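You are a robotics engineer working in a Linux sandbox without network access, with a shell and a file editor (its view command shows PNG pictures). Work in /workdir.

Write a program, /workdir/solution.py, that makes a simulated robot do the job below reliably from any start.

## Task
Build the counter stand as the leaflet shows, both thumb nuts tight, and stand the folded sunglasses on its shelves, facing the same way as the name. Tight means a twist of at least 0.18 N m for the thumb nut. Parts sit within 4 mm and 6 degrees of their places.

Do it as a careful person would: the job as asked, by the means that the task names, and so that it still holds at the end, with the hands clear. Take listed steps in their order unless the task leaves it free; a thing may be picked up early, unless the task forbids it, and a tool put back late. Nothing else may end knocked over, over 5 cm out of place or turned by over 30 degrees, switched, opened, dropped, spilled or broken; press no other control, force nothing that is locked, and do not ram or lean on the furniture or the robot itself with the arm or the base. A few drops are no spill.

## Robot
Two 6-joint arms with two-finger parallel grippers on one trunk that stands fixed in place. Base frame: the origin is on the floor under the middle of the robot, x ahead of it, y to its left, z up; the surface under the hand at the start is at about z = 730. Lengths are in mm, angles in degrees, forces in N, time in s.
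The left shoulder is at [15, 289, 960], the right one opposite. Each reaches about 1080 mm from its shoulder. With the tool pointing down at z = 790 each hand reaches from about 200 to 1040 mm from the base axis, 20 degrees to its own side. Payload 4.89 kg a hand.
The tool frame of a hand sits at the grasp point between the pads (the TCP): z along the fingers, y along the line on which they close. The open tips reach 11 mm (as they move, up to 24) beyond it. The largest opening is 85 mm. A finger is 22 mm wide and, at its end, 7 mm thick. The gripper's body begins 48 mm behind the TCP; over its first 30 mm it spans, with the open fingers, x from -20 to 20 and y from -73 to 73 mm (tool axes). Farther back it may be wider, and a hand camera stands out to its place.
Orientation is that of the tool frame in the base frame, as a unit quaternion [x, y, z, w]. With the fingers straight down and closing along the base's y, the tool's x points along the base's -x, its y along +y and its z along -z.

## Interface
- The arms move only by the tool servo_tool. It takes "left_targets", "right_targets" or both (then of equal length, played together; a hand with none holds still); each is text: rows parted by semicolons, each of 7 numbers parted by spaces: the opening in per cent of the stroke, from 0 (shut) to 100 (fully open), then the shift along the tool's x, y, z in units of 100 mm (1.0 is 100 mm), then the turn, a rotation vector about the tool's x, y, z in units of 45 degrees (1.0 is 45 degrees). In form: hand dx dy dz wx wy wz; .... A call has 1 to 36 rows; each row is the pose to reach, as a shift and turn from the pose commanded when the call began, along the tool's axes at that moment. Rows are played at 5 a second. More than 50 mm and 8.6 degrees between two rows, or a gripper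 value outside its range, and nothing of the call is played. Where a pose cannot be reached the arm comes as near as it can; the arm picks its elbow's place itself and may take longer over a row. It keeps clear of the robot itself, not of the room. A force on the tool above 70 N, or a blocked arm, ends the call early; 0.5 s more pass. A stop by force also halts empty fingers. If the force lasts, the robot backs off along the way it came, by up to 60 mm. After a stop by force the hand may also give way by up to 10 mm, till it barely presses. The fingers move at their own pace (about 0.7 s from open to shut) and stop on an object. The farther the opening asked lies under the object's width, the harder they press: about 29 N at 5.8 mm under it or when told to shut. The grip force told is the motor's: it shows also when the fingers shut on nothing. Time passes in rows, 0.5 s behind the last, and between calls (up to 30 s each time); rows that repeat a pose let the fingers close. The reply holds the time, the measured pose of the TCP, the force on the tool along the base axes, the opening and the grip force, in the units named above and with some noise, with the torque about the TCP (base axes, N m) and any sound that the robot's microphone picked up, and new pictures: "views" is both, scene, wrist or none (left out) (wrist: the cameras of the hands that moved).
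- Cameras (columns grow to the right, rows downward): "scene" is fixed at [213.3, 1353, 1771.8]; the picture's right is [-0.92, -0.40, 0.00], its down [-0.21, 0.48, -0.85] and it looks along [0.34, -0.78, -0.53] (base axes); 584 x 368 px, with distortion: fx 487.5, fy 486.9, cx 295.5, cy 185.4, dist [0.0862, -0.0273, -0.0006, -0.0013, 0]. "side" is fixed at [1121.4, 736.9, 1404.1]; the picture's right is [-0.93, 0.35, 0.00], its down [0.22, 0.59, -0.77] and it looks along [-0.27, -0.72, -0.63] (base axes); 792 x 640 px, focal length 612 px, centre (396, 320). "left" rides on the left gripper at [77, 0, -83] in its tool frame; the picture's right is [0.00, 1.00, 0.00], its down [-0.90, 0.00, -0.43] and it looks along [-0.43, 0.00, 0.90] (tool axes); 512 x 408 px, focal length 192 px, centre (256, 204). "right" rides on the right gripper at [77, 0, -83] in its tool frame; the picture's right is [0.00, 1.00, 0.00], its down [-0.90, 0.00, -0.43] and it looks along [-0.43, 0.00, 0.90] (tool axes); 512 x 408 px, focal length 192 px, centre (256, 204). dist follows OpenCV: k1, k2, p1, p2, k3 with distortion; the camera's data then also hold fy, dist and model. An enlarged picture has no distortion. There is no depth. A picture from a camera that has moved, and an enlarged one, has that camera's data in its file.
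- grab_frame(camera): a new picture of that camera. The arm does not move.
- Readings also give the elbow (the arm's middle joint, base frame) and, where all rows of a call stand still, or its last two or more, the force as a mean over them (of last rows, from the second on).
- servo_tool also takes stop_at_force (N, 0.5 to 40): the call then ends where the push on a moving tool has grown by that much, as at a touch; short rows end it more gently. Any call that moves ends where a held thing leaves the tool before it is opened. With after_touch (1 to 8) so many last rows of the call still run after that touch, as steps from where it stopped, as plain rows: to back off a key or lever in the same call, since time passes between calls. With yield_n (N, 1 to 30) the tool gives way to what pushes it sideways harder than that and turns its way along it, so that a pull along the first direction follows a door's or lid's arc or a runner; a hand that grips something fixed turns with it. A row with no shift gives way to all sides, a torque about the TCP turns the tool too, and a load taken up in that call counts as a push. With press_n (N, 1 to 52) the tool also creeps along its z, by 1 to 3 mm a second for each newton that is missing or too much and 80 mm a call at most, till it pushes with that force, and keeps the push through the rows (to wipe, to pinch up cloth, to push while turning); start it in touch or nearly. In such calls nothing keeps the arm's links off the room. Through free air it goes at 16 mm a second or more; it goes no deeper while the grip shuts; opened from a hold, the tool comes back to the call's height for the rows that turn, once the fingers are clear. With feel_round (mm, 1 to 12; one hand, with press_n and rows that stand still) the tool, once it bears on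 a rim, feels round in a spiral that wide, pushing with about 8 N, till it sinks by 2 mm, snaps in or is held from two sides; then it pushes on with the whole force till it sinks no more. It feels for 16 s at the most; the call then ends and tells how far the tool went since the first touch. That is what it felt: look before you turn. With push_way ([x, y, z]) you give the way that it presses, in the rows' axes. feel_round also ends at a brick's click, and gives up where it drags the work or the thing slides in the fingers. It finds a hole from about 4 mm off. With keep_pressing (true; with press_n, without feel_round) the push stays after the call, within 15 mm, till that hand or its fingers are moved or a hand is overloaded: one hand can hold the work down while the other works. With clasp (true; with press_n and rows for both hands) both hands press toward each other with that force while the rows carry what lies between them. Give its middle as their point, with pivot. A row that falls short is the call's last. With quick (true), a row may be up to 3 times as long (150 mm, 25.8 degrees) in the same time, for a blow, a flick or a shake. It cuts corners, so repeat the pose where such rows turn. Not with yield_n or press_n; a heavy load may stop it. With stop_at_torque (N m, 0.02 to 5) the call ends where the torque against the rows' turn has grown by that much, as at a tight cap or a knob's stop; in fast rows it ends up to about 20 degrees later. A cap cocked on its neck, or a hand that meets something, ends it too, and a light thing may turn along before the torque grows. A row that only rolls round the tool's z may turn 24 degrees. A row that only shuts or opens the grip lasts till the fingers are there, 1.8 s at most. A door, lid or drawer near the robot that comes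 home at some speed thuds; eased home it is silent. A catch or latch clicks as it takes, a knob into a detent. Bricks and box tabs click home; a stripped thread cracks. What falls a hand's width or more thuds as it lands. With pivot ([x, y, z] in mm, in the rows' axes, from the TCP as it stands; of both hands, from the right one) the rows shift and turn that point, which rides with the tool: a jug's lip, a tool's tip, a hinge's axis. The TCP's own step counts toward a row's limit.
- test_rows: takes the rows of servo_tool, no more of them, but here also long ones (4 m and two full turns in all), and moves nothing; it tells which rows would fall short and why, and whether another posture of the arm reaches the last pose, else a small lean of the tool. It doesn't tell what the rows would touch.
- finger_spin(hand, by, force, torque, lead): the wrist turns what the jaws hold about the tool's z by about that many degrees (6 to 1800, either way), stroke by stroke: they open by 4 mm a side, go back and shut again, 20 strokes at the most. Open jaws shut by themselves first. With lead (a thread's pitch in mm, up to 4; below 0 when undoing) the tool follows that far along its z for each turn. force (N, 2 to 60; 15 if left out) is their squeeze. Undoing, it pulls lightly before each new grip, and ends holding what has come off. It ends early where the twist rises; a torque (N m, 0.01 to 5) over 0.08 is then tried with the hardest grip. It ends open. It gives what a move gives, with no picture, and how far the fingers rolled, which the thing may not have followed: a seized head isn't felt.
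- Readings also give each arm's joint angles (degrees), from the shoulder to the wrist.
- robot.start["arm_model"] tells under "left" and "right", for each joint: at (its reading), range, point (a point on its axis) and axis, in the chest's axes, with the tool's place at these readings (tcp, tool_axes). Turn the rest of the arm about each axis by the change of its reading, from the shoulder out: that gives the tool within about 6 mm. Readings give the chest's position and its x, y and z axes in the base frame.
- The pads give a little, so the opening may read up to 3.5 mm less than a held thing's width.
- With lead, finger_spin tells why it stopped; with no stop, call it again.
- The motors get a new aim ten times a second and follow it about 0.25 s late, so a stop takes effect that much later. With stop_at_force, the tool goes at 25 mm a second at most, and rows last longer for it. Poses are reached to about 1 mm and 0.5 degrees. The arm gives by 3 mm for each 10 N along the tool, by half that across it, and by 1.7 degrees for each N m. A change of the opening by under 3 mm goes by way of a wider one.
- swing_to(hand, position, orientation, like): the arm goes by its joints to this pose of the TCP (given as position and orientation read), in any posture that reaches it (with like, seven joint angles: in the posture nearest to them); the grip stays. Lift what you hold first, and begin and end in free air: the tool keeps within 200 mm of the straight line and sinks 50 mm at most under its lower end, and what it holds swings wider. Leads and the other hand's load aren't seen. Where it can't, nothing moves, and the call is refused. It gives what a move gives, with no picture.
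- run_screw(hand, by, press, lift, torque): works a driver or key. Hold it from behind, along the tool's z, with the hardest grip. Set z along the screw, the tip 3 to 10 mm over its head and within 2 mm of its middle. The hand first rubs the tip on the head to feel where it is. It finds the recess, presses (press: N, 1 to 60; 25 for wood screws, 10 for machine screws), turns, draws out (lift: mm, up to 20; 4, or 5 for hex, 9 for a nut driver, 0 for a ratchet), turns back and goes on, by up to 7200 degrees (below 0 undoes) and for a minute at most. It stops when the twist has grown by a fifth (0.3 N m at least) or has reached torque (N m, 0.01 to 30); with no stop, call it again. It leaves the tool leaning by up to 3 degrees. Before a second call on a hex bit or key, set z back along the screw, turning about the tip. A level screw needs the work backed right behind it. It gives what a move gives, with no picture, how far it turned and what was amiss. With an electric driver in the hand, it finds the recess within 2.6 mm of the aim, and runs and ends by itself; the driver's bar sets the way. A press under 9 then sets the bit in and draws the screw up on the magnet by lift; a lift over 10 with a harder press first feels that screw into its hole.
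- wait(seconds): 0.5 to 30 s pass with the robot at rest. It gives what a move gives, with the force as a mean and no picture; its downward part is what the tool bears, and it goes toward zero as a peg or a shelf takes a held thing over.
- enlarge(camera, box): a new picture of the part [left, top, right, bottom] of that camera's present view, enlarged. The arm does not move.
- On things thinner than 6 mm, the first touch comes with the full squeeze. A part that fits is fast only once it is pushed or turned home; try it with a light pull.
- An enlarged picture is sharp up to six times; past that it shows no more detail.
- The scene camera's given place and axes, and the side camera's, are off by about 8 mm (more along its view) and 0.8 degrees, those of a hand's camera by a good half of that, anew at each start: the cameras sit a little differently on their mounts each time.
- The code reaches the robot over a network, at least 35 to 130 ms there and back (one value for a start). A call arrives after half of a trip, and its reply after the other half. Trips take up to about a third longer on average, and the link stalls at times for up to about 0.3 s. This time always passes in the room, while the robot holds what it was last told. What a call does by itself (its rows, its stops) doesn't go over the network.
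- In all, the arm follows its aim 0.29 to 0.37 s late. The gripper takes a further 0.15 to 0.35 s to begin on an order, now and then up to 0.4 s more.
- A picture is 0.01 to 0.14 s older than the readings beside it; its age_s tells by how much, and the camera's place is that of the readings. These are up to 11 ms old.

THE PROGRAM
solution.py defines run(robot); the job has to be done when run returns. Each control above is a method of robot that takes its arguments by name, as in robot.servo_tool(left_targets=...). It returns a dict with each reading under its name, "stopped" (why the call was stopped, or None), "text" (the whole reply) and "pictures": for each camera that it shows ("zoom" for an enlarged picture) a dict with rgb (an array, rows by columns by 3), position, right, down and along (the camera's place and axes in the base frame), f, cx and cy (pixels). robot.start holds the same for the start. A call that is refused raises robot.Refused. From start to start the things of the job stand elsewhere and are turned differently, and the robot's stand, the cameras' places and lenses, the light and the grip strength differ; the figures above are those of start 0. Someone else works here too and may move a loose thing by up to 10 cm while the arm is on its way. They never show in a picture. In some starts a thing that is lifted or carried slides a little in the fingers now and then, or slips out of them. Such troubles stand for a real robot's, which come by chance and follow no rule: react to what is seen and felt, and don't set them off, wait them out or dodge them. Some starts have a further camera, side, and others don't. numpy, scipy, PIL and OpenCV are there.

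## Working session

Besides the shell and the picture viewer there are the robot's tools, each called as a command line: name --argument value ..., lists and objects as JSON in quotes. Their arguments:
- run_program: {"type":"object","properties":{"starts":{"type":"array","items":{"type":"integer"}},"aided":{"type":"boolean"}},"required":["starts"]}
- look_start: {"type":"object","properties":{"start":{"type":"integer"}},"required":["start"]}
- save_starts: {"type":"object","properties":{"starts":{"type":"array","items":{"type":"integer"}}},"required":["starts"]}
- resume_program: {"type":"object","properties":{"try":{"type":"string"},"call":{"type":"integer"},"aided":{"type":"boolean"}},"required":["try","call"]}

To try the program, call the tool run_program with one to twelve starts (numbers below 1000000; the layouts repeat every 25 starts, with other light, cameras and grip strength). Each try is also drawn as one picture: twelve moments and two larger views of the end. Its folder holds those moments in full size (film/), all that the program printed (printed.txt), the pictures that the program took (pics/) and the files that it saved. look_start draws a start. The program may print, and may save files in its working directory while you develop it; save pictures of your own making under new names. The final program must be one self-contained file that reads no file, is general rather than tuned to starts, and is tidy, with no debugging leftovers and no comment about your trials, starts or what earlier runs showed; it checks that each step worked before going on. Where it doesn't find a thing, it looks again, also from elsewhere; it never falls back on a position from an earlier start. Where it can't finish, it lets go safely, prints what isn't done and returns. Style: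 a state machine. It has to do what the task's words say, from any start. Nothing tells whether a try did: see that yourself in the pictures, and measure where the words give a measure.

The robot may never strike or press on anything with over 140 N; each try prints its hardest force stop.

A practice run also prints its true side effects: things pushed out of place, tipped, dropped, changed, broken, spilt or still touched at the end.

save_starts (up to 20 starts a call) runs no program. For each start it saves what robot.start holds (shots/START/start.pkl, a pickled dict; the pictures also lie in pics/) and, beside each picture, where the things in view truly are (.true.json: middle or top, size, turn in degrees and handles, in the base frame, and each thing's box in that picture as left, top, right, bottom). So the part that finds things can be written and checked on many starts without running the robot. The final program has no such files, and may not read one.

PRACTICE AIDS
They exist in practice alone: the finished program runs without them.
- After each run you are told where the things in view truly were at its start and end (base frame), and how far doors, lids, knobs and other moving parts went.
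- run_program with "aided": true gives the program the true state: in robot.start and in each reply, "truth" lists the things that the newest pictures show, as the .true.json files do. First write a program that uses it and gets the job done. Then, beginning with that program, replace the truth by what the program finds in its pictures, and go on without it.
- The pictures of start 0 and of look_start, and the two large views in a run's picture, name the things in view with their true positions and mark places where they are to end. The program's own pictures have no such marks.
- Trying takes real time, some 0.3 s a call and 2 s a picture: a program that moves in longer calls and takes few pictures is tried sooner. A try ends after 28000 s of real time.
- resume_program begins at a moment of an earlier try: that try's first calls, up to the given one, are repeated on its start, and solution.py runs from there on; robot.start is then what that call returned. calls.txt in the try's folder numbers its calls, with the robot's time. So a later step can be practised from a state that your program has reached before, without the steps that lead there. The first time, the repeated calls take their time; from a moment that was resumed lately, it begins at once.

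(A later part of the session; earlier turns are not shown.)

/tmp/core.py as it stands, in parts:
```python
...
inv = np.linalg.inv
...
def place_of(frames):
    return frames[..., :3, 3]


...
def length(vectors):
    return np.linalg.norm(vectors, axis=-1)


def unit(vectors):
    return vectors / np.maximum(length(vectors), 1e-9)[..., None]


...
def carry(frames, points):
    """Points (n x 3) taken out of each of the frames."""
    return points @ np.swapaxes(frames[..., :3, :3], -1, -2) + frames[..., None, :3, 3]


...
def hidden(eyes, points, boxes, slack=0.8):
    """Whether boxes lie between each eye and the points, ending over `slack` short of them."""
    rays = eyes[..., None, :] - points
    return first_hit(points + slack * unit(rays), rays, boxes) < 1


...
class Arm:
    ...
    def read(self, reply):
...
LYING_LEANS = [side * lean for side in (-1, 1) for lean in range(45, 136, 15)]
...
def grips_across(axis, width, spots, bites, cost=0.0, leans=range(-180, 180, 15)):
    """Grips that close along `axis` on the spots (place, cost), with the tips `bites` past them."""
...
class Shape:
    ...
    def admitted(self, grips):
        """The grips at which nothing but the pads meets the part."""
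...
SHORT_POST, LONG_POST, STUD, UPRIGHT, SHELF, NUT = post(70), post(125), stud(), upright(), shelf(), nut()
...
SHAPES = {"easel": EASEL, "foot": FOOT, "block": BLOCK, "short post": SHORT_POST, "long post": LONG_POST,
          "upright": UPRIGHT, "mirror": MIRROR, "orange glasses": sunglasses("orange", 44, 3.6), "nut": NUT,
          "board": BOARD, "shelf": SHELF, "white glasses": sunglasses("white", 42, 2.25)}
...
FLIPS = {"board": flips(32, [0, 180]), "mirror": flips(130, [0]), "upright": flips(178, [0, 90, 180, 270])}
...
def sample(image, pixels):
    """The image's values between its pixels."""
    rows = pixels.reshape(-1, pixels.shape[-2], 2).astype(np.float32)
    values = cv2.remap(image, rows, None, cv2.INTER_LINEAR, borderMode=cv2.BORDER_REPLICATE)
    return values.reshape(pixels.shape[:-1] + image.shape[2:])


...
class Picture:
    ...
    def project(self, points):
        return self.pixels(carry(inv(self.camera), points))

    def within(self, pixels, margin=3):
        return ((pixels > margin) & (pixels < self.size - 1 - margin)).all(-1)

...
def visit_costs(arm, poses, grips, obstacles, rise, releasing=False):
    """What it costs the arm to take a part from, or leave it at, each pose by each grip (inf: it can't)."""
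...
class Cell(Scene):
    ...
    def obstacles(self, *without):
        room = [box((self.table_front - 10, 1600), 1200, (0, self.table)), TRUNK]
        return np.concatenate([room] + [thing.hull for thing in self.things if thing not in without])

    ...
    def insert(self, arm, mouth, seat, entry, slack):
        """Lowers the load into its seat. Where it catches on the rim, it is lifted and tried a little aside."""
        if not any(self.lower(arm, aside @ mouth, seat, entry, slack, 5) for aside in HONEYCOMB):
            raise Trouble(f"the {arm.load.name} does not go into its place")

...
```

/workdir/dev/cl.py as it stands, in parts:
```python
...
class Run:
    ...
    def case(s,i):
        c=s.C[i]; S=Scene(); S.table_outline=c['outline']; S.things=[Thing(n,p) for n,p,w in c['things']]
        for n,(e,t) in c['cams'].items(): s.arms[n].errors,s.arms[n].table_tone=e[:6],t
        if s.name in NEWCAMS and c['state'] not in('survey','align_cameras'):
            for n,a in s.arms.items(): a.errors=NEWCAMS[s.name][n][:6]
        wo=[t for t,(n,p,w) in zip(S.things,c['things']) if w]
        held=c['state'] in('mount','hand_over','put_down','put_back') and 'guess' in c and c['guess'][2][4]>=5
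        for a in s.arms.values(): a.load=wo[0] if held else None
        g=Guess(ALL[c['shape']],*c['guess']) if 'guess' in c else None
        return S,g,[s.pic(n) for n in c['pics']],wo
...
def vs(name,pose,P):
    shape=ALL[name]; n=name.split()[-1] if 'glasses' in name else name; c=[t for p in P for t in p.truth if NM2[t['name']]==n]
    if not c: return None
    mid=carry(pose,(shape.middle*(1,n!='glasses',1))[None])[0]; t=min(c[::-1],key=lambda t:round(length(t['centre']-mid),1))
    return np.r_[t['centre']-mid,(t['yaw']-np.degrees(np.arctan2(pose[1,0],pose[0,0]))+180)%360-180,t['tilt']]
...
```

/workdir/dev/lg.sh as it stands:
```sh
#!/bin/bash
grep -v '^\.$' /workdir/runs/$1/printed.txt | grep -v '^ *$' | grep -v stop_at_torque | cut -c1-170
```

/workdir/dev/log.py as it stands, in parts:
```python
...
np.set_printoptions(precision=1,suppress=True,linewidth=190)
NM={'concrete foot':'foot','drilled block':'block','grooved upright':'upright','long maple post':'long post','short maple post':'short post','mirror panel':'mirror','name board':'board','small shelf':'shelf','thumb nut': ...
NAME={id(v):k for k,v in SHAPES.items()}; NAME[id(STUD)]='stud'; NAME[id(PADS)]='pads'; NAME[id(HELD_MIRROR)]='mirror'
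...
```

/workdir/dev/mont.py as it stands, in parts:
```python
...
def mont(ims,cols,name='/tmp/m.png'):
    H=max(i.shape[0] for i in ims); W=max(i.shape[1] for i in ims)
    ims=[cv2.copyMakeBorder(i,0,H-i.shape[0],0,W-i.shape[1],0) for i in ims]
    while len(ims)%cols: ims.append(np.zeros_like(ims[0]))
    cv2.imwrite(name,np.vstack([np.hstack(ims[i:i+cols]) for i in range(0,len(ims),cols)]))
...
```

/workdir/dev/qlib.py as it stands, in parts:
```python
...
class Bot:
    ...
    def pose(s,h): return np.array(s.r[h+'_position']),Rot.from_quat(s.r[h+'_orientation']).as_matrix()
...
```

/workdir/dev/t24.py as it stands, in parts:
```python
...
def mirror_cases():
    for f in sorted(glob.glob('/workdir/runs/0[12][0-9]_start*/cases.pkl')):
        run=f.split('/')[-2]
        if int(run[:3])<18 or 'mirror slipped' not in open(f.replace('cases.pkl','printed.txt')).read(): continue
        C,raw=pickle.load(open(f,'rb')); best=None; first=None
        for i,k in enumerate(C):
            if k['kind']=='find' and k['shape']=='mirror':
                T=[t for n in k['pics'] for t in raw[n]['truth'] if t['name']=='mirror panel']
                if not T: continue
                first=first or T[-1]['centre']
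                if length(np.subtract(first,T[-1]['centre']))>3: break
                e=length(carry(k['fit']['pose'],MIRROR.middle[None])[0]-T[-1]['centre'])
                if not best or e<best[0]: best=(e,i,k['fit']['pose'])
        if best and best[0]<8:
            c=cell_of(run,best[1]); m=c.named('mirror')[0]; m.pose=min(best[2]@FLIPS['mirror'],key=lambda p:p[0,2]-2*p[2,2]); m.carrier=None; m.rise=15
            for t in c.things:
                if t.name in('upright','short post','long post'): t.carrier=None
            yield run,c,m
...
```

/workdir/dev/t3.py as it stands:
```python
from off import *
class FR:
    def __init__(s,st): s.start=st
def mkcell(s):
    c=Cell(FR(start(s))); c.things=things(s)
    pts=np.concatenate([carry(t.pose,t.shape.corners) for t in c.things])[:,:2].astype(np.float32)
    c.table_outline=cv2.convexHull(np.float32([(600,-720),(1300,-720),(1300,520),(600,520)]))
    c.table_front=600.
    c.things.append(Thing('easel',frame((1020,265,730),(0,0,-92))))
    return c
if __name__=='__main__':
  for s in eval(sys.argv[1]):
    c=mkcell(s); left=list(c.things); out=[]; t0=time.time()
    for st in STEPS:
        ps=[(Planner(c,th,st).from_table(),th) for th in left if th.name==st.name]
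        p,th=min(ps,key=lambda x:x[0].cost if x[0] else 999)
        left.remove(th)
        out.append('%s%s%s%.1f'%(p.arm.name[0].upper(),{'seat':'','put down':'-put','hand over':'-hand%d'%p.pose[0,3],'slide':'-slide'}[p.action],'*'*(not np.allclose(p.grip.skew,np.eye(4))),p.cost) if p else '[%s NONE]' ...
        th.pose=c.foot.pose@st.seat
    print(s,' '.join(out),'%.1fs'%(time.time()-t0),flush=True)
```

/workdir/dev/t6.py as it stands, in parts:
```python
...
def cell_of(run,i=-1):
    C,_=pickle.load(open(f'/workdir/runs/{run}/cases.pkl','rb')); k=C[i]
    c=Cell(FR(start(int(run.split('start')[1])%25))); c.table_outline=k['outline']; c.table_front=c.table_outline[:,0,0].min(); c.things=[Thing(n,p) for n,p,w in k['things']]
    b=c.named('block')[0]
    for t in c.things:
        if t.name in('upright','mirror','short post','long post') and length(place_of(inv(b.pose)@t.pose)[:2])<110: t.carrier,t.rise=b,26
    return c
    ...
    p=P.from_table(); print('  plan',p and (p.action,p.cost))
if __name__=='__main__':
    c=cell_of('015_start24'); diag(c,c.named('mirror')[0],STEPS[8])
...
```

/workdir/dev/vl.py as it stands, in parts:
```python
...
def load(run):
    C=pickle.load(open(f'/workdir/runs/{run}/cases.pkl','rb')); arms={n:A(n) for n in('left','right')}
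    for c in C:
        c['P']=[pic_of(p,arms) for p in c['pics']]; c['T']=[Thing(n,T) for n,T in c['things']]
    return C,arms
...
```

```bash
cd /workdir; for s in 352 356; do echo "== $s"; bash dev/lg.sh 028_start$s | awk '/mirror slipped/{c=1} c' | grep -v 'measure \(foot\|block\|upright\)\|markings' | grep -v '^ *>' | cut -c1-140 | grep -v 'find mirror' | head -75; done
```

```text
== 352
mount: the mirror slipped out of the hand
 637 RECOVER mirror
 644 SEARCH mirror
     #87 measure mirror q0.29 a-0.41 s0.96 shift [-0.  -1.  -0.4] [ 3.9  1.  -1.6] | true [ 56.  -17.6 -48.9] yaw -0 tilt 107
     #88 measure mirror q0.57 a0.13 s1.28 shift [ 30.8 -32.4  -2.1] [18.3 -3.1 -2.2] | true [ 69.4  21.1 -48.4] yaw 1 tilt 107
     #90 measure mirror q0.69 a0.42 s4.33 shift [-0.1  0.1  0. ] [-0.   0.  -0.2] | true [-1.1 -1.6  3.3] yaw -180 tilt 107
     plan mirror left slide 418.3 spot (0, 0, 0) w 75 skew 0 lean 0 cpu 4
 705 SLIDE mirror
 750 SEARCH mirror
     #94 measure mirror q0.05 a-0.17 s2.77 shift [ 1.1 -1.1  0. ] [0.  0.  0.3] | true [ 41.8 -25.5   0. ] yaw 2 tilt 90
     #96 measure mirror q0.97 a0.65 s4.70 shift [0.6 0.  0. ] [0. 0. 0.] | true [-0.6  0.9  0. ] yaw -0 tilt 90
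     plan mirror left slide 111.8 spot (0, 0, 0) w 75 skew 0 lean 0 cpu 3
 804 SLIDE mirror
 846 SEARCH mirror
     #100 measure mirror q0.71 a0.68 s2.75 shift [8.9 2.7 0. ] [0.  0.  3.4] | true [ 0.1 -1.8  0. ] yaw -0 tilt 90
     #102 measure mirror q0.70 a0.62 s5.30 shift [ 0.3 -1.5  0. ] [0. 0. 0.] | true [-0.3 -0.3  0. ] yaw -0 tilt 90
     plan mirror right seat 3.3 spot (-32, 0, 124) w 4 skew 0 lean 40 cpu 2
 900 APPROACH mirror
     #104 measure mirror q0.92 a0.47 s0.52 shift [0.9 0.5 0. ] [ 0.   0.  -0.1] | true [-1.2 -0.7  0. ] yaw -0 tilt 90
 934 TAKE mirror
     #105 measure mirror q0.65 a0.35 s0.44 shift [ 0.8 -0.3  0. ] [0.  0.  0.7] | true [-2.  -0.5  0. ] yaw -1 tilt 90
     clasp w 4.1 22.7 F [-0.4 -0.4 -0.2]
     plan mirror right seat 0.9 spot (-32, 0, 124) w 4 skew 0 lean 40 cpu 0
 947 MOUNT mirror
     #106 measure mirror q0.85 a0.33 s1.55 shift [ 0.6  0.2 -1. ] [-0.2 -0.1 -0.1] | true [-0.5 -0.3  0.6] yaw 0 tilt 180
     #107 measure mirror q0.86 a0.33 s1.55 shift [ 0.6  0.2 -1. ] [-0.2 -0.1 -0.1] | true [-0.5 -0.4  0.6] yaw 0 tilt 180
mount: the mirror does not go into its place
1204 RECOVER mirror
     plan mirror right seat 1.4 spot (-32, 0, 124) w 4 skew 0 lean 40 cpu 1
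1208 MOUNT mirror
     #110 measure mirror q0.42 a-0.01 s1.55 shift [-1.1  0.3  0.8] [ 0.5 -6.4  0.2] | true [-9.2 30.6 30.2] yaw -0 tilt 149
     #111 measure mirror q0.98 a0.35 s1.30 shift [-9.  -0.   2.3] [-0.  31.5 -0.1] | true [-0.1  0.9  0. ] yaw -1 tilt 149
mount: the mirror has shifted in the hand
1216 RECOVER mirror
1216 PUT_BACK mirror
     #112 measure mirror q0.93 a0.39 s1.21 shift [ 0.6 -0.2  0.2] [0.2 0.  0. ] | true [-0.7  0.1  0.6] yaw -0 tilt 180
     #113 measure mirror q0.92 a0.39 s1.21 shift [ 0.6 -0.2  0.2] [0.2 0.  0. ] | true [-0.7  0.1  0.6] yaw -0 tilt 180
     plan mirror right seat 0.2 spot (0, 0, 116) w 4 skew 0 lean 0 cpu 1
1249 APPROACH mirror
     #114 measure mirror q0.94 a0.68 s0.86 shift [-0.9  0.7  0. ] [ 0.   0.  -0.5] | true [-0.1 -0.7  0. ] yaw 1 tilt 180
1255 TAKE mirror
     #115 measure mirror q0.85 a0.59 s0.80 shift [-0.1 -0.5  0. ] [ 0.  0. -0.] | true [-0.  -0.2  0. ] yaw 1 tilt 180
     clasp w 3.8 22.6 F [-0.6 -0.1  0. ]
     plan mirror right seat 0.1 spot (0, 0, 116) w 4 skew 0 lean 0 cpu 0
1268 MOUNT mirror
     #116 measure mirror q0.88 a0.37 s1.47 shift [-0.9  0.1  0.1] [-0.   0.  -0.3] | true [-0.4 -0.1 -0. ] yaw -0 tilt 180
     #117 measure mirror q0.89 a0.37 s1.47 shift [-0.9  0.1  0.2] [-0.   0.  -0.3] | true [-0.4 -0.1 -0. ] yaw -0 tilt 180
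1297 RELEASE mirror
     #120 measure mirror q0.87 a0.41 s1.09 shift [-0.  -0.1 -1.6] [ 0.5  0.1 -0.3] | true [-0.2  0.9  1.4] yaw -0 tilt 180
     plan mirror right seat 0.1 spot (0, 0, 116) w 4 skew 0 lean 0 cpu 0
1306 INSPECT mirror
     #121 measure short post q0.87 a0.74 s0.54 shift [ 0.4 -0.5  1. ] [1.4 0.3 0.1] | true [ 0.3 -0.8 -0.6] yaw 90 tilt 1
     #122 measure long post q0.94 a0.90 s0.80 shift [ 0.6 -0.9 -0. ] [ 1.   0.2 -0.3] | true [ 0.3 -0.7  0.1] yaw -0 tilt 1
     #123 measure shelf q0.88 a0.77 s1.89 shift [ 1.3 -0.3  0.1] [ 0.5  0.6 -0.1] | true [ 0.1 -1.   0.2] yaw 0 tilt 3
     #124 measure shelf q0.86 a0.66 s1.95 shift [ 0.3 -0.8  0.2] [ 1.7 -0.1 -0.1] | true [-0.7  0.2 -0.1] yaw 0 tilt 3
     #127 measure mirror q0.91 a0.42 s0.56 shift [ 0.   0.  -0.3] [-0. -0. -0.] | true [-0.2  1.   1.7] yaw -0 tilt 180
The stand is built and the sunglasses stand on it.
t=1329 done 7/12 rss 213 cpu 298
440 DROP upright at [754.7 188.7 829.1]
442 mount: the upright slipped out of the hand
442 recover upright
447 search upright
635 DROP mirror at [840.2 227.5 892.2]
637 mount heard: thud
637 mount: the mirror slipped out of the hand
637 recover mirror
644 search mirror
705 slide mirror
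750 search mirror
804 slide mirror
846 search mirror
1204 mount: the mirror does not go into its place
1204 recover mirror
1216 mount: the mirror has shifted in the hand
1216 recover mirror
== 356
mount: the mirror slipped out of the hand
 744 RECOVER mirror
 750 SEARCH mirror
     #98 measure mirror q0.29 a-0.26 s1.21 shift [-0.  -0.9 -0.5] [ 4.9 -0.7  0.6] | true [ 1.1 63.2 20.5] yaw 6 tilt 40
     #99 measure mirror q0.40 a0.16 s1.50 shift [-52.7  -2.2   0.5] [ 8.8 -4.  -6.2] | true [-10.7  12.4  19.4] yaw 13 tilt 40
     #101 measure mirror q0.86 a0.54 s3.20 shift [ 0.   0.2 -0. ] [-0.  0. -0.] | true [-0.1 -0.7  0.5] yaw -0 tilt 40
     plan mirror right hand over 6.9 spot (44, 0, 70) w 4 skew 0 lean 80 cpu 2
 810 APPROACH mirror
     #103 measure mirror q0.78 a0.47 s0.38 shift [-0.8 -0.1  0. ] [ 0.  0. -0.] | true [ 0.7 -0.6  0.5] yaw -0 tilt 40
 841 TAKE mirror
     #105 measure mirror q0.00 a0.00 s0.00 shift [0. 0. 0.] [-0.  0.  0.] | true [ 0.7 -0.6  0.5] yaw -0 tilt 40
     clasp w 4.0 39.2 F [-1.4  0.9 -0.2]
     plan mirror right hand over 6.4 spot (44, 0, 70) w 4 skew 0 lean 80 cpu 1
 856 HAND_OVER mirror
     #106 measure mirror q0.97 a0.73 s0.79 shift [-0.9 -0.  -0.6] [-0.2 -0.   0.2] | true [-0.2  0.1 -0.2] yaw -0 tilt 0
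     #107 measure mirror q0.98 a0.72 s0.80 shift [-0.9 -0.  -1.8] [-0.2 -0.9  0.2] | true [ 0.9  0.1 -1.2] yaw -0 tilt 0
     clasp w 4.2 40.3 F [-0.9  1.3  0.7]
 886 PUT_BACK mirror
     #108 measure mirror q0.81 a0.39 s1.58 shift [0.  0.1 0.5] [-0.3 -0.2  0.1] | true [-1.  -0.2  0.2] yaw -0 tilt 0
     #109 measure mirror q0.82 a0.39 s1.58 shift [0.  0.  0.5] [-0.3 -0.2  0.1] | true [-0.9 -0.2  0.2] yaw -0 tilt 0
     plan mirror left hand over 3.6 spot (44, 0, 70) w 4 skew 0 lean 45 cpu 5
 915 APPROACH mirror
     #110 measure mirror q0.36 a-0.05 s0.89 shift [2.7 1.2 0. ] [ 0.   0.  -1.4] | true [ 65.3  12.8 -63. ] yaw 1 tilt 90
the mirror is not where it was expected
 928 SEARCH mirror
     #114 measure mirror q0.39 a0.11 s1.77 shift [6.2 2.3 0. ] [ 0.   0.  -0.2] | true [ 61.8  11.7 -63. ] yaw 0 tilt 90
     #116 measure mirror q0.83 a0.64 s5.13 shift [ 0.5 -0.7  0. ] [ 0.  -0.   0.1] | true [-0.1  0.2  0. ] yaw 0 tilt 90
     plan mirror left slide 184.3 spot (0, 0, 0) w 75 skew 0 lean 0 cpu 3
 989 SLIDE mirror
1032 SEARCH mirror
     #120 measure mirror q0.73 a0.62 s2.76 shift [0.9 0.1 0. ] [0.  0.  0.2] | true [ 0.1 -1.   0. ] yaw 180 tilt 90
     #122 measure mirror q0.72 a0.59 s5.29 shift [ 0.3 -0.3  0. ] [ 0.   0.  -0.1] | true [-0.2 -0.6  0. ] yaw 180 tilt 90
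     plan mirror right seat 13.5 spot (-32, 0, 124) w 4 skew 0 lean 40 cpu 0
1086 APPROACH mirror
     #124 measure mirror q0.95 a0.44 s0.52 shift [0.4 1.  0. ] [-0.  -0.  -0.1] | true [-0.6 -0.5  0. ] yaw -0 tilt 90
1118 TAKE mirror
     #125 measure mirror q0.88 a0.48 s0.53 shift [-0.4 -0.2  0. ] [ 0.   0.  -0.3] | true [-0.2 -0.3  0. ] yaw 0 tilt 90
     clasp w 3.6 39.0 F [ 0.2 -0.3  0.7]
     plan mirror right seat 11.6 spot (-32, 0, 124) w 4 skew 0 lean 40 cpu 0
1132 MOUNT mirror
     #126 measure mirror q0.94 a0.34 s1.72 shift [ 0.1 -0.  -1.1] [0.2 0.5 0.1] | true [0.2 0.3 0.1] yaw 180 tilt 180
     #127 measure mirror q0.94 a0.34 s1.72 shift [ 0.1 -0.  -1.1] [0.1 0.5 0.1] | true [0.2 0.3 0.1] yaw 180 tilt 180
mount: the mirror does not go into its place
1343 RECOVER mirror
     plan mirror right seat 11.7 spot (-32, 0, 124) w 4 skew 0 lean 40 cpu 1
1348 MOUNT mirror
     #130 measure mirror q0.84 a0.32 s1.60 shift [ 5.9 -0.1  3. ] [  0.1 -21.1   0.1] | true [-0.4 -0.   0.3] yaw -180 tilt 159
     #131 measure mirror q0.85 a0.32 s1.60 shift [ 5.9 -0.1  3. ] [  0.1 -21.2   0.1] | true [-0.4 -0.   0.3] yaw 180 tilt 159
mount: the mirror has shifted in the hand
1357 RECOVER mirror
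1357 PUT_BACK mirror
     #132 measure mirror q0.93 a0.42 s1.60 shift [ 0.4  0.  -0.7] [-0.4 -0.2 -0.1] | true [ 0.6 -0.5 -0.3] yaw 180 tilt 180
     #133 measure mirror q0.93 a0.42 s1.60 shift [ 0.4  0.  -0.7] [-0.4 -0.2 -0.1] | true [ 0.6 -0.5 -0.3] yaw 180 tilt 180
     plan mirror right seat 1.4 spot (-32, 0, 124) w 4 skew 0 lean 45 cpu 0
1393 APPROACH mirror
     #134 measure mirror q0.41 a-0.11 s0.84 shift [-2.2  5.7  0. ] [0.  0.  0.5] | true [-20.8  60.3 -63. ] yaw 179 tilt 90
the mirror is not where it was expected
1401 SEARCH mirror
     #138 measure mirror q0.19 a-0.53 s1.72 shift [ 0.1  3.2 -0. ] [ 0.   0.  -1.4] | true [-23.1  62.8 -63. ] yaw -179 tilt 90
     #140 measure mirror q0.89 a0.63 s5.29 shift [ 0.7 -0.2  0. ] [-0.   0.  -0.1] | true [0.5 0.  0. ] yaw 180 tilt 90
     plan mirror right slide 115.6 spot (0, 0, 0) w 75 skew 0 lean 0 cpu 3
1467 SLIDE mirror
1513 SEARCH mirror
     #144 measure mirror q0.82 a0.59 s2.76 shift [ 3.2 -4.8  0. ] [0.  0.  0.3] | true [ 0.8 -0.2  0. ] yaw 180 tilt 90
     #146 measure mirror q0.84 a0.50 s5.30 shift [ 0.2 -0.3  0. ] [-0.  0.  0.] | true [0.6 0.2 0. ] yaw -0 tilt 90
     plan mirror left hand over 6.8 spot [-50.   0. 117.] w 4 skew 20 lean 75 cpu 2
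1573 APPROACH mirror
     #148 measure mirror q0.93 a0.48 s0.75 shift [0.4 0.3 0. ] [-0.  -0.  -0.3] | true [ 0.2 -0.2  0. ] yaw -0 tilt 90
1606 TAKE mirror
     #149 measure mirror q0.10 a-0.30 s0.67 shift [-0.1  0.5  0. ] [-0.  0.  0.] | true [ 72.3 -60.6   0. ] yaw -0 tilt 90
take: the mirror is no longer between the fingers
1616 RECOVER mirror
     plan mirror left hand over 7.0 spot [-50.   0.  91.] w 4 skew 20 lean 75 cpu 2
1626 APPROACH mirror
     #150 measure mirror q0.08 a-0.31 s0.76 shift [0.6 0.3 0. ] [-0.  0. -0.] | true [ 71.6 -60.5   0. ] yaw -0 tilt 90
```

```bash
cd /workdir; for s in 352 356; do echo "== $s"; bash dev/lg.sh 028_start$s | awk '/^ 947 MOUNT|^1132 MOUNT/{c=1} c' | cut -c1-170 | head -16; done; echo; grep -h "plan mirror" runs/02[345]_start*/printed.txt | awk '{print $4,$6,$7,$8,$9,$15}' | sort | uniq -c | sort -rn | head -20; grep -l "mirror does not go" runs/*/printed.txt
```

```text
== 352
 947 MOUNT mirror
     #106 measure mirror q0.85 a0.33 s1.55 shift [ 0.6  0.2 -1. ] [-0.2 -0.1 -0.1] | true [-0.5 -0.3  0.6] yaw 0 tilt 180
     #107 measure mirror q0.86 a0.33 s1.55 shift [ 0.6  0.2 -1. ] [-0.2 -0.1 -0.1] | true [-0.5 -0.4  0.6] yaw 0 tilt 180
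     #108 measure upright q0.94 a0.62 s0.58 shift [0.5 0.4 0.3] [-0.2  0.5  0.5] | true [ 0.3 -0.4 -0.4] yaw -0 tilt 0
     #109 measure upright q0.92 a0.70 s0.15 shift [-0.  -0.1 -0. ] [ 0.2 -0.2  0. ] | true [ 0.5 -0.5 -0.1] yaw 0 tilt 0
       > the force on the tool changed by as much as was  at [  2.2   0.3 146.2] -0 F [ 0.2  0.7 -0.1] tz -0.02 w 4.1 22.4 {'stop_at_force': 5}
       > - at [  1.3   0.4 139.7] -0 F [ 0.3 -2.3  5.3] tz 0.0 w 4.1 22.7 {'press_n': 8}
       > - at [  0.8   0.4 137. ] -0 F [ 1.  -2.3  5.3] tz -0.03 w 4.1 22.4 {'press_n': 8}
       > the force on the tool changed by as much as was  at [  2.6   0.3 120.6] -0 F [-0.1  0.5 -1. ] tz 0.01 w 4.1 22.2 {'stop_at_force': 5}
       > - at [  1.9  -0.1 117. ] -0 F [ 0.7 -4.1  6.5] tz 0.03 w 4.1 21.9 {'press_n': 8}
       > - at [  1.1   0.2 115.5] -0 F [ 0.5 -5.   6.5] tz -0.02 w 4.1 22.5 {'press_n': 8}
       > the force on the tool changed by as much as was  at [  0.    1.8 115.1] 0 F [ 0.4 -0.6 -1.5] tz -0.01 w 4.1 22.5 {'stop_at_force': 5}
       > - at [ -0.8   1.1 109.8] 0 F [ 0.8 -4.1  5.4] tz -0.02 w 4.1 22.3 {'press_n': 8}
       > - at [ -2.    1.  108.5] 0 F [ 1.5 -4.2  5.7] tz -0.02 w 4.1 22.2 {'press_n': 8}
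       > the force on the tool changed by as much as was  at [  1.   -0.7 110.3] -0 F [ 1.   0.1 -0.5] tz -0.01 w 4.1 22.2 {'stop_at_force': 5}
       > - at [  1.1  -0.9 106.8] -0 F [ 0.8 -3.5  7.6] tz -0.02 w 4.1 21.8 {'press_n': 8}
== 356
1132 MOUNT mirror
     #126 measure mirror q0.94 a0.34 s1.72 shift [ 0.1 -0.  -1.1] [0.2 0.5 0.1] | true [0.2 0.3 0.1] yaw 180 tilt 180
     #127 measure mirror q0.94 a0.34 s1.72 shift [ 0.1 -0.  -1.1] [0.1 0.5 0.1] | true [0.2 0.3 0.1] yaw 180 tilt 180
     #128 measure upright q0.82 a0.53 s0.60 shift [-0.  -0.2 -0.1] [-0.2  0.1  0.2] | true [-0.4 -0.4 -0. ] yaw -0 tilt 0
     #129 measure upright q0.85 a0.76 s0.33 shift [ 0.  -0.  -0.3] [ 0.2 -0.  -0.3] | true [ 0.2 -0.2  0.1] yaw 1 tilt 0
       > the force on the tool changed by as much as was  at [ -2.2   1.4 148.4] -0 F [-0.2  1.2  0.2] tz -0.02 w 3.6 39.4 {'stop_at_force': 5}
       > - at [ -3.4   1.9 147. ] -0 F [-0.5 -1.1  5.9] tz 0.03 w 3.6 39.1 {'press_n': 8}
       > the force on the tool changed by as much as was  at [ -2.8  -0.7 147.3] -0 F [-0.8 -0.5  1.6] tz 0.02 w 3.6 39.3 {'stop_at_force': 5}
       > - at [ -2.9   0.4 145.4] 0 F [ 0.7 -0.3  5. ] tz 0.03 w 3.6 38.8 {'press_n': 8}
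       > the force on the tool changed by as much as was  at [  1.9  -0.5 145.3] 0 F [ 0.2 -0.2  2.1] tz -0.03 w 3.6 39.3 {'stop_at_force': 5}
       > - at [  1.2   0.2 143.3] 0 F [ 0.7 -0.9  4.6] tz -0.03 w 3.6 38.7 {'press_n': 8}
       > the force on the tool changed by as much as was  at [ -2.1  -0.5 143.9] 0 F [-0.6  0.2 -0.4] tz -0.01 w 3.6 39.5 {'stop_at_force': 5}
       > - at [ -3.6  -0.7 141.8] 0 F [-1.1 -1.4  5.8] tz 0.0 w 3.6 39.3 {'press_n': 8}
       > the force on the tool changed by as much as was  at [  0.2   2.5 142.2] 0 F [ 0.3 -0.9  0.2] tz -0.01 w 3.6 38.8 {'stop_at_force': 5}
       > - at [ -0.7   3.2 140. ] 0 F [ 0.  -1.7  4.2] tz 0.03 w 3.6 38.9 {'press_n': 8}
       > the force on the tool changed by as much as was  at [ -0.1  -1.2 140.4] 0 F [0.3 0.1 0.4] tz 0.0 w 3.6 39.1 {'stop_at_force': 5}

     11 seat spot (0, 0, 116) 30
      9 seat spot (0, 0, 116) 15
      8 seat spot (32, 0, 124) 45
      5 seat spot (-32, 0, 124) 45
      3 hand 2.4 spot (-44, 0, lean
      2 seat spot (0, 0, 116) 45
      2 seat spot (-32, 0, 124) 55
      2 hand 8.8 spot (-32, 0, lean
      2 hand 3.6 spot (-44, 0, lean
      2 hand 3.3 spot (-44, 0, lean
      2 hand 2.6 spot (32, 0, lean
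      2 hand 2.1 spot (-44, 0, lean
      2 hand 10.3 spot (-32, 0, lean
      1 hand 4.4 spot (-44, 0, lean
      1 hand 4.3 spot (-44, 0, lean
      1 hand 3.9 spot (-44, 0, lean
      1 hand 3.8 spot (-44, 0, lean
      1 hand 3.5 spot (-44, 0, lean
      1 hand 3.4 spot (-44, 0, lean
      1 hand 3.2 spot (-44, 0, lean
runs/021_start7/printed.txt
runs/028_start352/printed.txt
runs/028_start356/printed.txt
```

```bash
cd /workdir/dev; cat > t27.py <<'EOF'
from t6 import *
import glob
np.set_printoptions(precision=1,suppress=True,linewidth=200)
def lying(name,true,runs='0[12][0-9]'):
    for f in sorted(glob.glob(f'/workdir/runs/{runs}_start*/cases.pkl')):
        run=f.split('/')[-2]
        if int(run[:3])<18 or f'{name} slipped' not in open(f.replace('cases.pkl','printed.txt')).read(): continue
        C,raw=pickle.load(open(f,'rb')); seen=[]
        for i,k in enumerate(C):
            if k['kind']=='find' and k['shape']==name and k['state']=='search':
                mid=carry(k['fit']['pose'],SHAPES[name].middle[None])[0]
                T=[t for n in k['pics'] for t in raw[n]['truth'] if t['name']==true and length(mid-t['centre'])<3]
                if T and abs(k['fit']['pose'][2,2])<.9 and all(length(mid-s)>8 for s in seen):
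                    seen.append(mid); c=cell_of(run,i); m=[t for t,(n,p,w) in zip(c.things,k['things']) if w][0]
                    m.pose,m.carrier,m.rise=k['fit']['pose'],None,15
                    yield run,c,m
def extra(zs,bites,slack,leans):
    return UPRIGHT.admitted([replace(g,slack=slack) for ax in(X,Y) for g in grips_across(ax,18,[((0,0,z),0) for z in zs],bites,1.,leans)])
if __name__=='__main__':
    sets={'now':UPRIGHT.grips,'more':extra(range(9,178,20),[-3,1,5],18,LYING_LEANS),'slim':extra(range(9,178,20),[-3,1,5],8,LYING_LEANS),'all':extra(range(9,178,20),[-3,1,5],8,range(-180,180,15))}
    for run,c,m in lying('upright','grooved upright'):
        ob=c.obstacles(m); out=[]
        for n,G in sets.items():
            out.append('%s:%s'%(n,[int(np.isfinite(visit_costs(a,m.pose[None],G,ob,15)).sum()) for a in c.arms]))
        print(run,carry(m.pose,UPRIGHT.middle[None])[0],m.pose[:3,2],*out,flush=True)
EOF
timeout 550 python3 t27.py
```

```text
import 3.1
019_start7 [880.  141.4 775.1] [ 0.6 -0.8  0. ] now:[24, 0] more:[162, 0] slim:[166, 0] all:[176, 0]
021_start43 [829.2  90.6 772.2] [-0.2 -0.9  0.3] now:[102, 50] more:[295, 134] slim:[295, 134] all:[308, 164]
023_start205 [835.4 224.3 767.3] [-0. -1.  0.] now:[47, 3] more:[216, 18] slim:[227, 18] all:[255, 18]
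023_start218 [979.4 -76.7 761.9] [ 0.9 -0.2 -0.3] now:[0, 0] more:[0, 0] slim:[0, 0] all:[0, 0]
025_start312 [689.8 354.8 766.2] [0.9 0.3 0.1] now:[60, 12] more:[282, 96] slim:[282, 96] all:[304, 130]
025_start321 [748.6 158.9 758.7] [-1.  -0.  -0.2] now:[87, 73] more:[275, 233] slim:[275, 233] all:[278, 233]
026_start325 [847.8 309.4 758.1] [-0.1 -1.   0.3] now:[52, 0] more:[175, 2] slim:[200, 2] all:[200, 2]
026_start325 [ 766.6 -481.2  750.7] [-0.7 -0.7  0. ] now:[0, 74] more:[0, 242] slim:[0, 258] all:[0, 269]
026_start344 [638.1 270.2 739. ] [-1.  0.  0.] now:[37, 58] more:[95, 136] slim:[100, 140] all:[100, 162]
028_start354 [778.8  37.9 739. ] [0.6 0.8 0. ] now:[47, 36] more:[200, 157] slim:[200, 157] all:[200, 157]
028_start356 [722.2 -24.6 739. ] [-0.9  0.5  0. ] now:[10, 20] more:[46, 92] slim:[49, 100] all:[49, 100]
028_start358 [849.4 -39.8 775.3] [-0.3 -1.   0. ] now:[0, 0] more:[0, 0] slim:[0, 0] all:[0, 0]
028_start360 [837.7 -27.7 775. ] [ 0.1 -1.   0. ] now:[0, 0] more:[0, 0] slim:[0, 0] all:[0, 0]
028_start363 [974.7  56.6 759.9] [-1.  -0.   0.3] now:[0, 0] more:[0, 0] slim:[0, 0] all:[0, 0]
```

```bash
cd /workdir/dev; cat > /tmp/d3.py <<'EOF'
import sys; sys.path.insert(0,'/workdir/dev')
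from cl import *
ims=[]
for run,i in(('028_start352',106),('028_start356',126),('028_start354',97)):
    R=Run(run); S,g,P,wo=R.case(i); pose=R.C[i]['fit']['pose']
    for p in P:
        for x,z in((-58.5,0),(58.5,0),(-58.5,130),(58.5,130)):
            u=p.project(carry(pose,np.array([[x,0,z]])))[0]
            im=cv2.getRectSubPix(np.ascontiguousarray(p.rgb[...,::-1]),(48,48),tuple(map(float,u))); im=cv2.resize(im,None,fx=4,fy=4,interpolation=cv2.INTER_CUBIC)
            cv2.putText(im,'%s %s %d,%d'%(run[-3:],p.arm.name[0],x,z),(2,12),0,.45,(0,255,255),1); ims.append(im)
mont(ims,8)
EOF
python3 /tmp/d3.py; cd ..; for r in runs/02[35]_start*; do bash dev/lg.sh ${r#runs/} | awk '/MOUNT mirror/{c=1} /RELEASE mirror/{c=0} c && /force on the tool/{n++} END{printf "%d ", n}'; done; echo; grep -B12 "mirror does not go" runs/021_start7/printed.txt | head -3 | cut -c1-150; grep "measure mirror" runs/021_start7/printed.txt | tail -8 | cut -c1-150
```

```text
import 2.0
0 1 1 1 1 1 1 1 0 1 1 0 1 1 1 0 0 1 0 0 1 1 1 1 
       > - at [  3.    3.  132.1] 0 F [-0.1  1.6  6.5] tz 0.03 w 4.3 27.0 {'press_n': 8}
       > the force on the tool changed by as much as was  at [  0.8  -3.7 133.6] 0 F [-0.1 -0.5 -0.5] tz -0.02 w 4.3 26.9 {'stop_at_force': 5}
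       > - at [ -0.6  -3.9 113.7] 0 F [-0.1 -0.5 -1. ] tz -0.03 w 4.3 27.1 {'press_n': 8}
     #110 measure mirror q0.89 a0.45 s0.53 shift [-0.2 -0.2  0. ] [-0.   0.   0.4] | true [-0.1  0.8  0. ] yaw -0 tilt 90
     #111 measure mirror q0.89 a0.43 s0.52 shift [0.1 0.  0. ] [-0.  -0.   0.1] | true [-0.2  0.8  0. ] yaw -0 tilt 90
     #112 measure mirror q0.95 a0.46 s1.56 shift [0.5 0.1 1.3] [ 0.3 -0.7 -0. ] | true [-0.5 -0.4  0.3] yaw -0 tilt 1
     #113 measure mirror q0.95 a0.49 s1.56 shift [-6.7 -0.3 -5.3] [0.1 5.6 0.3] | true [ 1.2  1.8 -2.4] yaw -0 tilt 1
     #114 measure mirror q0.91 a0.54 s1.25 shift [-1.2  1.5  0.5] [-1.4  0.1 -1.1] | true [-1.8  2.  -0.2] yaw 178 tilt 0
     #115 measure mirror q0.90 a0.54 s1.25 shift [-1.2  1.5  0.5] [-1.4  0.1 -1.1] | true [-1.8  2.  -0.1] yaw 178 tilt 0
     #118 measure mirror q0.77 a0.49 s1.18 shift [ 3.8 -0.4 -1.1] [  0.2 -19.2   0.4] | true [-1.7  0.9 -0.2] yaw 179 tilt 20
     #119 measure mirror q0.83 a0.50 s1.22 shift [ 4.1  0.3 -1.2] [  0.1 -19.5  -0.2] | true [-2.2  0.8 -0.2] yaw 178 tilt 20
```

View /tmp/m.png

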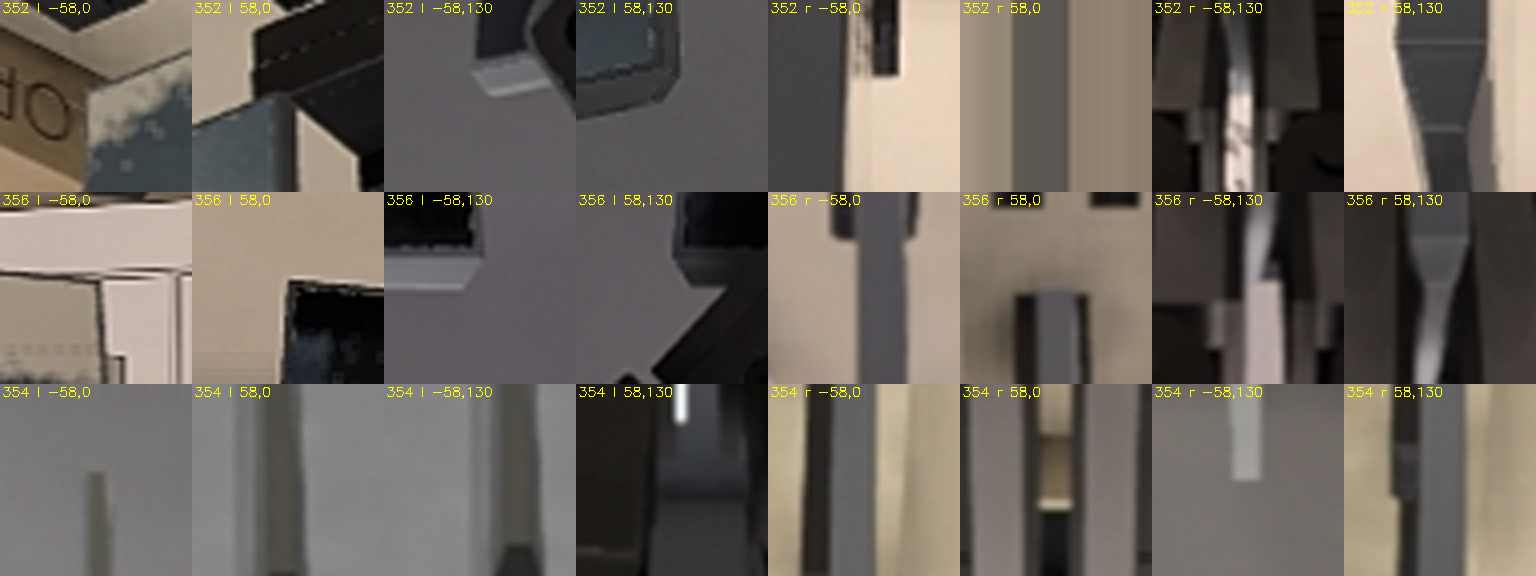

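```bash
cd /workdir/dev; cat > /tmp/d4.py <<'EOF'
import sys; sys.path.insert(0,'/workdir/dev')
from cl import *
import glob
ims=[]; n=0
for f in sorted(glob.glob('/workdir/runs/02[578]_start*/cases.pkl'))[::-1]:
    run=f.split('/')[-2]; R=Run(run); last=None
    for i,c in enumerate(R.C):
        if c['kind']=='measure' and c['shape']=='mirror' and c['state'] in('mount','hand_over') and c['fit']['quality']>.8 and c['pics']!=last:
            last=c['pics']; S,g,P,wo=R.case(i); pose=c['fit']['pose']; v=vs('mirror',pose,P)
            if v is None: continue
            if v[4]>90: pose=pose@FLIPS['mirror'][1]
            for p in P:
                eye=place_of(inv(pose)@p.camera); s=np.sign(eye[1]); cos=abs(unit(eye-(0,0,65))[1])
                if cos>.4 and len(ims)<30:
                    rows=[]
                    for zs in(np.arange(14,-6,-.25),np.arange(136,116,-.25)):
                        G=np.array([[(x,2*s,z) for x in np.arange(-62,62,.5)] for z in zs]); rows.append(sample(p.rgb,p.project(carry(pose,G)))[...,::-1])
                    im=np.ascontiguousarray(np.vstack([rows[1],np.full((3,248,3),255,np.uint8),rows[0]])); cv2.putText(im,'%s %d c%.1f'%(run[-3:],i,cos),(2,12),0,.4,(0,255,255),1); ims.append(im)
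    if len(ims)>=30: break
mont(ims,6)
EOF
python3 /tmp/d4.py
```

```text
import 1.3
```

View /tmp/m.png

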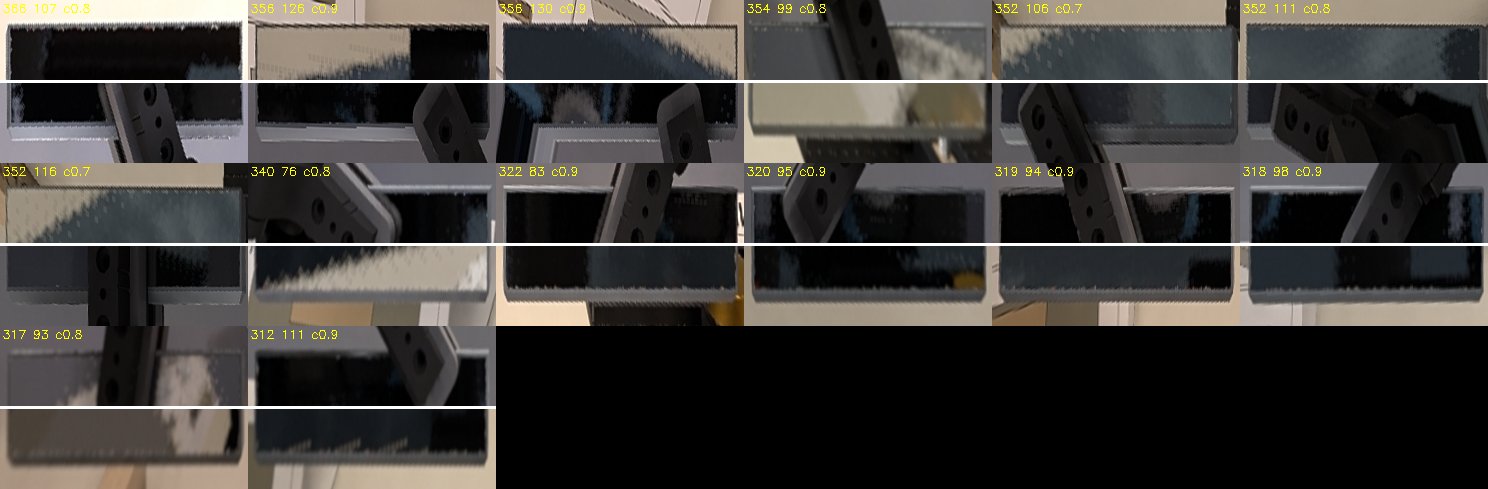

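```bash
cd /workdir/dev; cat > t28.py <<'EOF'
from cl import *
import glob
def stat(S,p,pose,zs,aside):
    eye=place_of(p.camera); s=np.sign(place_of(inv(pose)@p.camera)[1])
    pts=np.array([[(x,2*s,z) for x in range(-50,51,2)] for z in zs]); points=carry(pose,np.array([pts,pts+aside*Z]))
    if unit(points.mean((0,1,2))-eye)@pose[:3,:3]@(-s*Y)<=.35: return np.nan
    px=p.project(points); seen=(p.within(px)&~hidden(eye,points,p.screens)).all((0,1))
    if seen.mean()<=.4: return np.nan
    on,b=sample(p.tone,px)[...,1].mean(1); return np.median(np.abs(on-b)[seen])
for f in sorted(glob.glob('/workdir/runs/02[3578]_start*/cases.pkl'))[::-1]:
    run=f.split('/')[-2]; R=Run(run); last=None
    for i,c in list(enumerate(R.C))[::-1]:
        if c['kind']=='measure' and c['shape']=='mirror' and c['state'] in('mount','hand_over','put_back') and c['fit']['quality']>.7 and c['pics']!=last:
            last=c['pics']; S,g,P,wo=R.case(i); pose=c['fit']['pose']; v=vs('mirror',pose,P)
            if v is None or length(v[:3])>3: continue
            if (v[4]>90)!=(pose[2,2]<0): pose=pose@FLIPS['mirror'][1]
            for p in P:
                o=np.array([[stat(S,p,q,zs,a) for q in pose@FLIPS['mirror']] for zs,a in(((1,1.5,2),4),((1.5,2),3),((1.8,2.2),3.5))])
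                if np.isfinite(o).any(): print(run[-3:],i,*o.round(2))
EOF
timeout 500 python3 t28.py
```

```text
import 1.4
366 108 [2.66 0.79] [1.69 0.44] [2.79 0.34]
363 108 [2.05 1.  ] [1.65 0.71] [2.06 0.34]
356 169 [2.43 0.65] [2.09 0.31] [2.46 0.14]
356 133 [1.21 0.12] [0.72 0.05] [1.26 0.01]
356 131 [1.15 0.14] [0.97 0.05] [1.08 0.05]
356 127 [2.21 0.11] [1.93 0.03] [2.2  0.01]
356 109 [0.56 1.3 ] [0.54 0.98] [0.5  0.57]
354 100 [0.47 0.15] [0.46 0.13] [0.54 0.17]
352 117 [1.13 0.1 ] [1.1  0.06] [1.14 0.08]
352 113 [ nan 0.15] [ nan 0.09] [ nan 0.11]
352 111 [ nan 0.04] [ nan 0.03] [ nan 0.03]
352 107 [0.17 0.07] [0.16 0.05] [0.15 0.04]
350 101 [0.37 1.24] [0.32 0.88] [0.38 0.64]
340 77 [0.49 1.23] [0.48 0.96] [0.46 0.66]
337 77 [2.2  0.71] [1.38 0.28] [2.21 0.39]
323 90 [1.89 1.18] [1.54 1.04] [1.92 0.84]
322 84 [1.07 1.03] [1.06 0.59] [1.08 0.34]
321 121 [1.74 0.58] [1.5  0.38] [1.74 0.26]
320 96 [2.14 1.01] [1.94 0.75] [2.21 0.55]
319 95 [0.51 1.39] [0.51 1.02] [0.54 0.78]
318 99 [1.67 1.75] [1.75 1.32] [1.71 0.85]
317 94 [0.13 0.08] [0.15 0.1 ] [0.14 0.09]
316 94 [2.09 2.22] [1.86 1.96] [2.11 1.67]
315 93 [0.42 1.74] [0.24 1.52] [0.43 0.91]
314 92 [0.28 1.36] [0.27 1.08] [0.32 0.78]
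313 95 [2.13 1.35] [1.74 1.18] [2.13 0.94]
312 111 [0.95 1.18] [0.79 0.95] [0.93 0.73]
218 148 [2.18 0.88] [1.94 0.56] [2.2  0.46]
217 92 [0.24 0.15] [0.26 0.12] [0.22 0.08]
214 104 [0.33 1.02] [0.32 0.72] [0.37 0.43]
212 106 [0.38 1.28] [0.47 0.98] [0.39 0.65]
211 103 [1.16 1.63] [1.07 1.31] [1.17 1.21]
209 90 [0.75 1.54] [0.74 1.18] [0.78 0.76]
208 93 [2.37 0.57] [2.16 0.4 ] [2.43 0.36]
207 93 [2.06 0.94] [1.94 0.61] [2.1  0.38]
205 110 [1.93 1.47] [1.59 1.2 ] [1.96 1.08]
204 97 [1.75 0.09] [1.33 0.06] [1.81 0.04]
202 105 [0.79 1.57] [0.8  1.16] [0.82 0.7 ]
200 88 [0.33 0.59] [0.3  0.28] [0.31 0.11]
```

```bash
cd /workdir/dev; cat > t29.py <<'EOF'
from cl import *
import glob
def prof(p,pose):
    s=np.sign(place_of(inv(pose)@p.camera)[1]); eye=place_of(p.camera); out=[]
    for q in pose@FLIPS['mirror']:
        s=np.sign(place_of(inv(q)@p.camera)[1]); zs=np.arange(-6,9.1,.5)
        pts=carry(q,np.array([[(x,2*s,z) for x in range(-50,51,2)] for z in zs])); px=p.project(pts)
        seen=(p.within(px)&~hidden(eye,pts,p.screens)).all(0)
        if seen.mean()<.3: return None
        out.append((sample(p.tone,px)[:,seen],unit(place_of(inv(q)@p.camera)-(0,0,0))))
    return out
D=[]
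for f in sorted(glob.glob('/workdir/runs/02[13578]_start*/cases.pkl'))[::-1]:
    run=f.split('/')[-2]; R=Run(run); last=None
    for i,c in list(enumerate(R.C))[::-1]:
        if c['kind']=='measure' and c['shape']=='mirror' and c['state'] in('mount','hand_over','put_back') and c['fit']['quality']>.7 and c['pics']!=last:
            last=c['pics']; S,g,P,wo=R.case(i); pose=c['fit']['pose']; v=vs('mirror',pose,P)
            if v is None or length(v[:3])>3: continue
            if (v[4]>90)!=(pose[2,2]<0): pose=pose@FLIPS['mirror'][1]
            for p in P:
                if abs(unit(place_of(inv(pose)@p.camera)-(0,0,65))[1])>.35 and (o:=prof(p,pose)): D.append((run,i,o))
pickle.dump(D,open('/tmp/prof.pkl','wb')); print(len(D))
import matplotlib; matplotlib.use('Agg'); import matplotlib.pyplot as plt
fig,ax=plt.subplots(6,7,figsize=(16,10)); zs=np.arange(-6,9.1,.5)
for a,(run,i,o) in zip(ax.flat,D):
    for (t,e),col in zip(o,'rb'): a.plot(zs[:-1]+.25,np.median(length(np.diff(t,axis=0)),1),col)
    a.set_title('%s %d up%.2f'%(run[-3:],i,o[0][1][2]),fontsize=8); a.set_xticks([-3,0,3,6]); a.grid()
plt.tight_layout(); plt.savefig('/tmp/m.png',dpi=90)
EOF
timeout 500 python3 t29.py
```

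```text
import 1.3
40Traceback (most recent call last):
  File "/workdir/dev/t29.py", line 23, in <module>
    import matplotlib; matplotlib.use('Agg'); import matplotlib.pyplot as plt
    ^^^^^^^^^^^^^^^^^
ModuleNotFoundError: No module named 'matplotlib'
```

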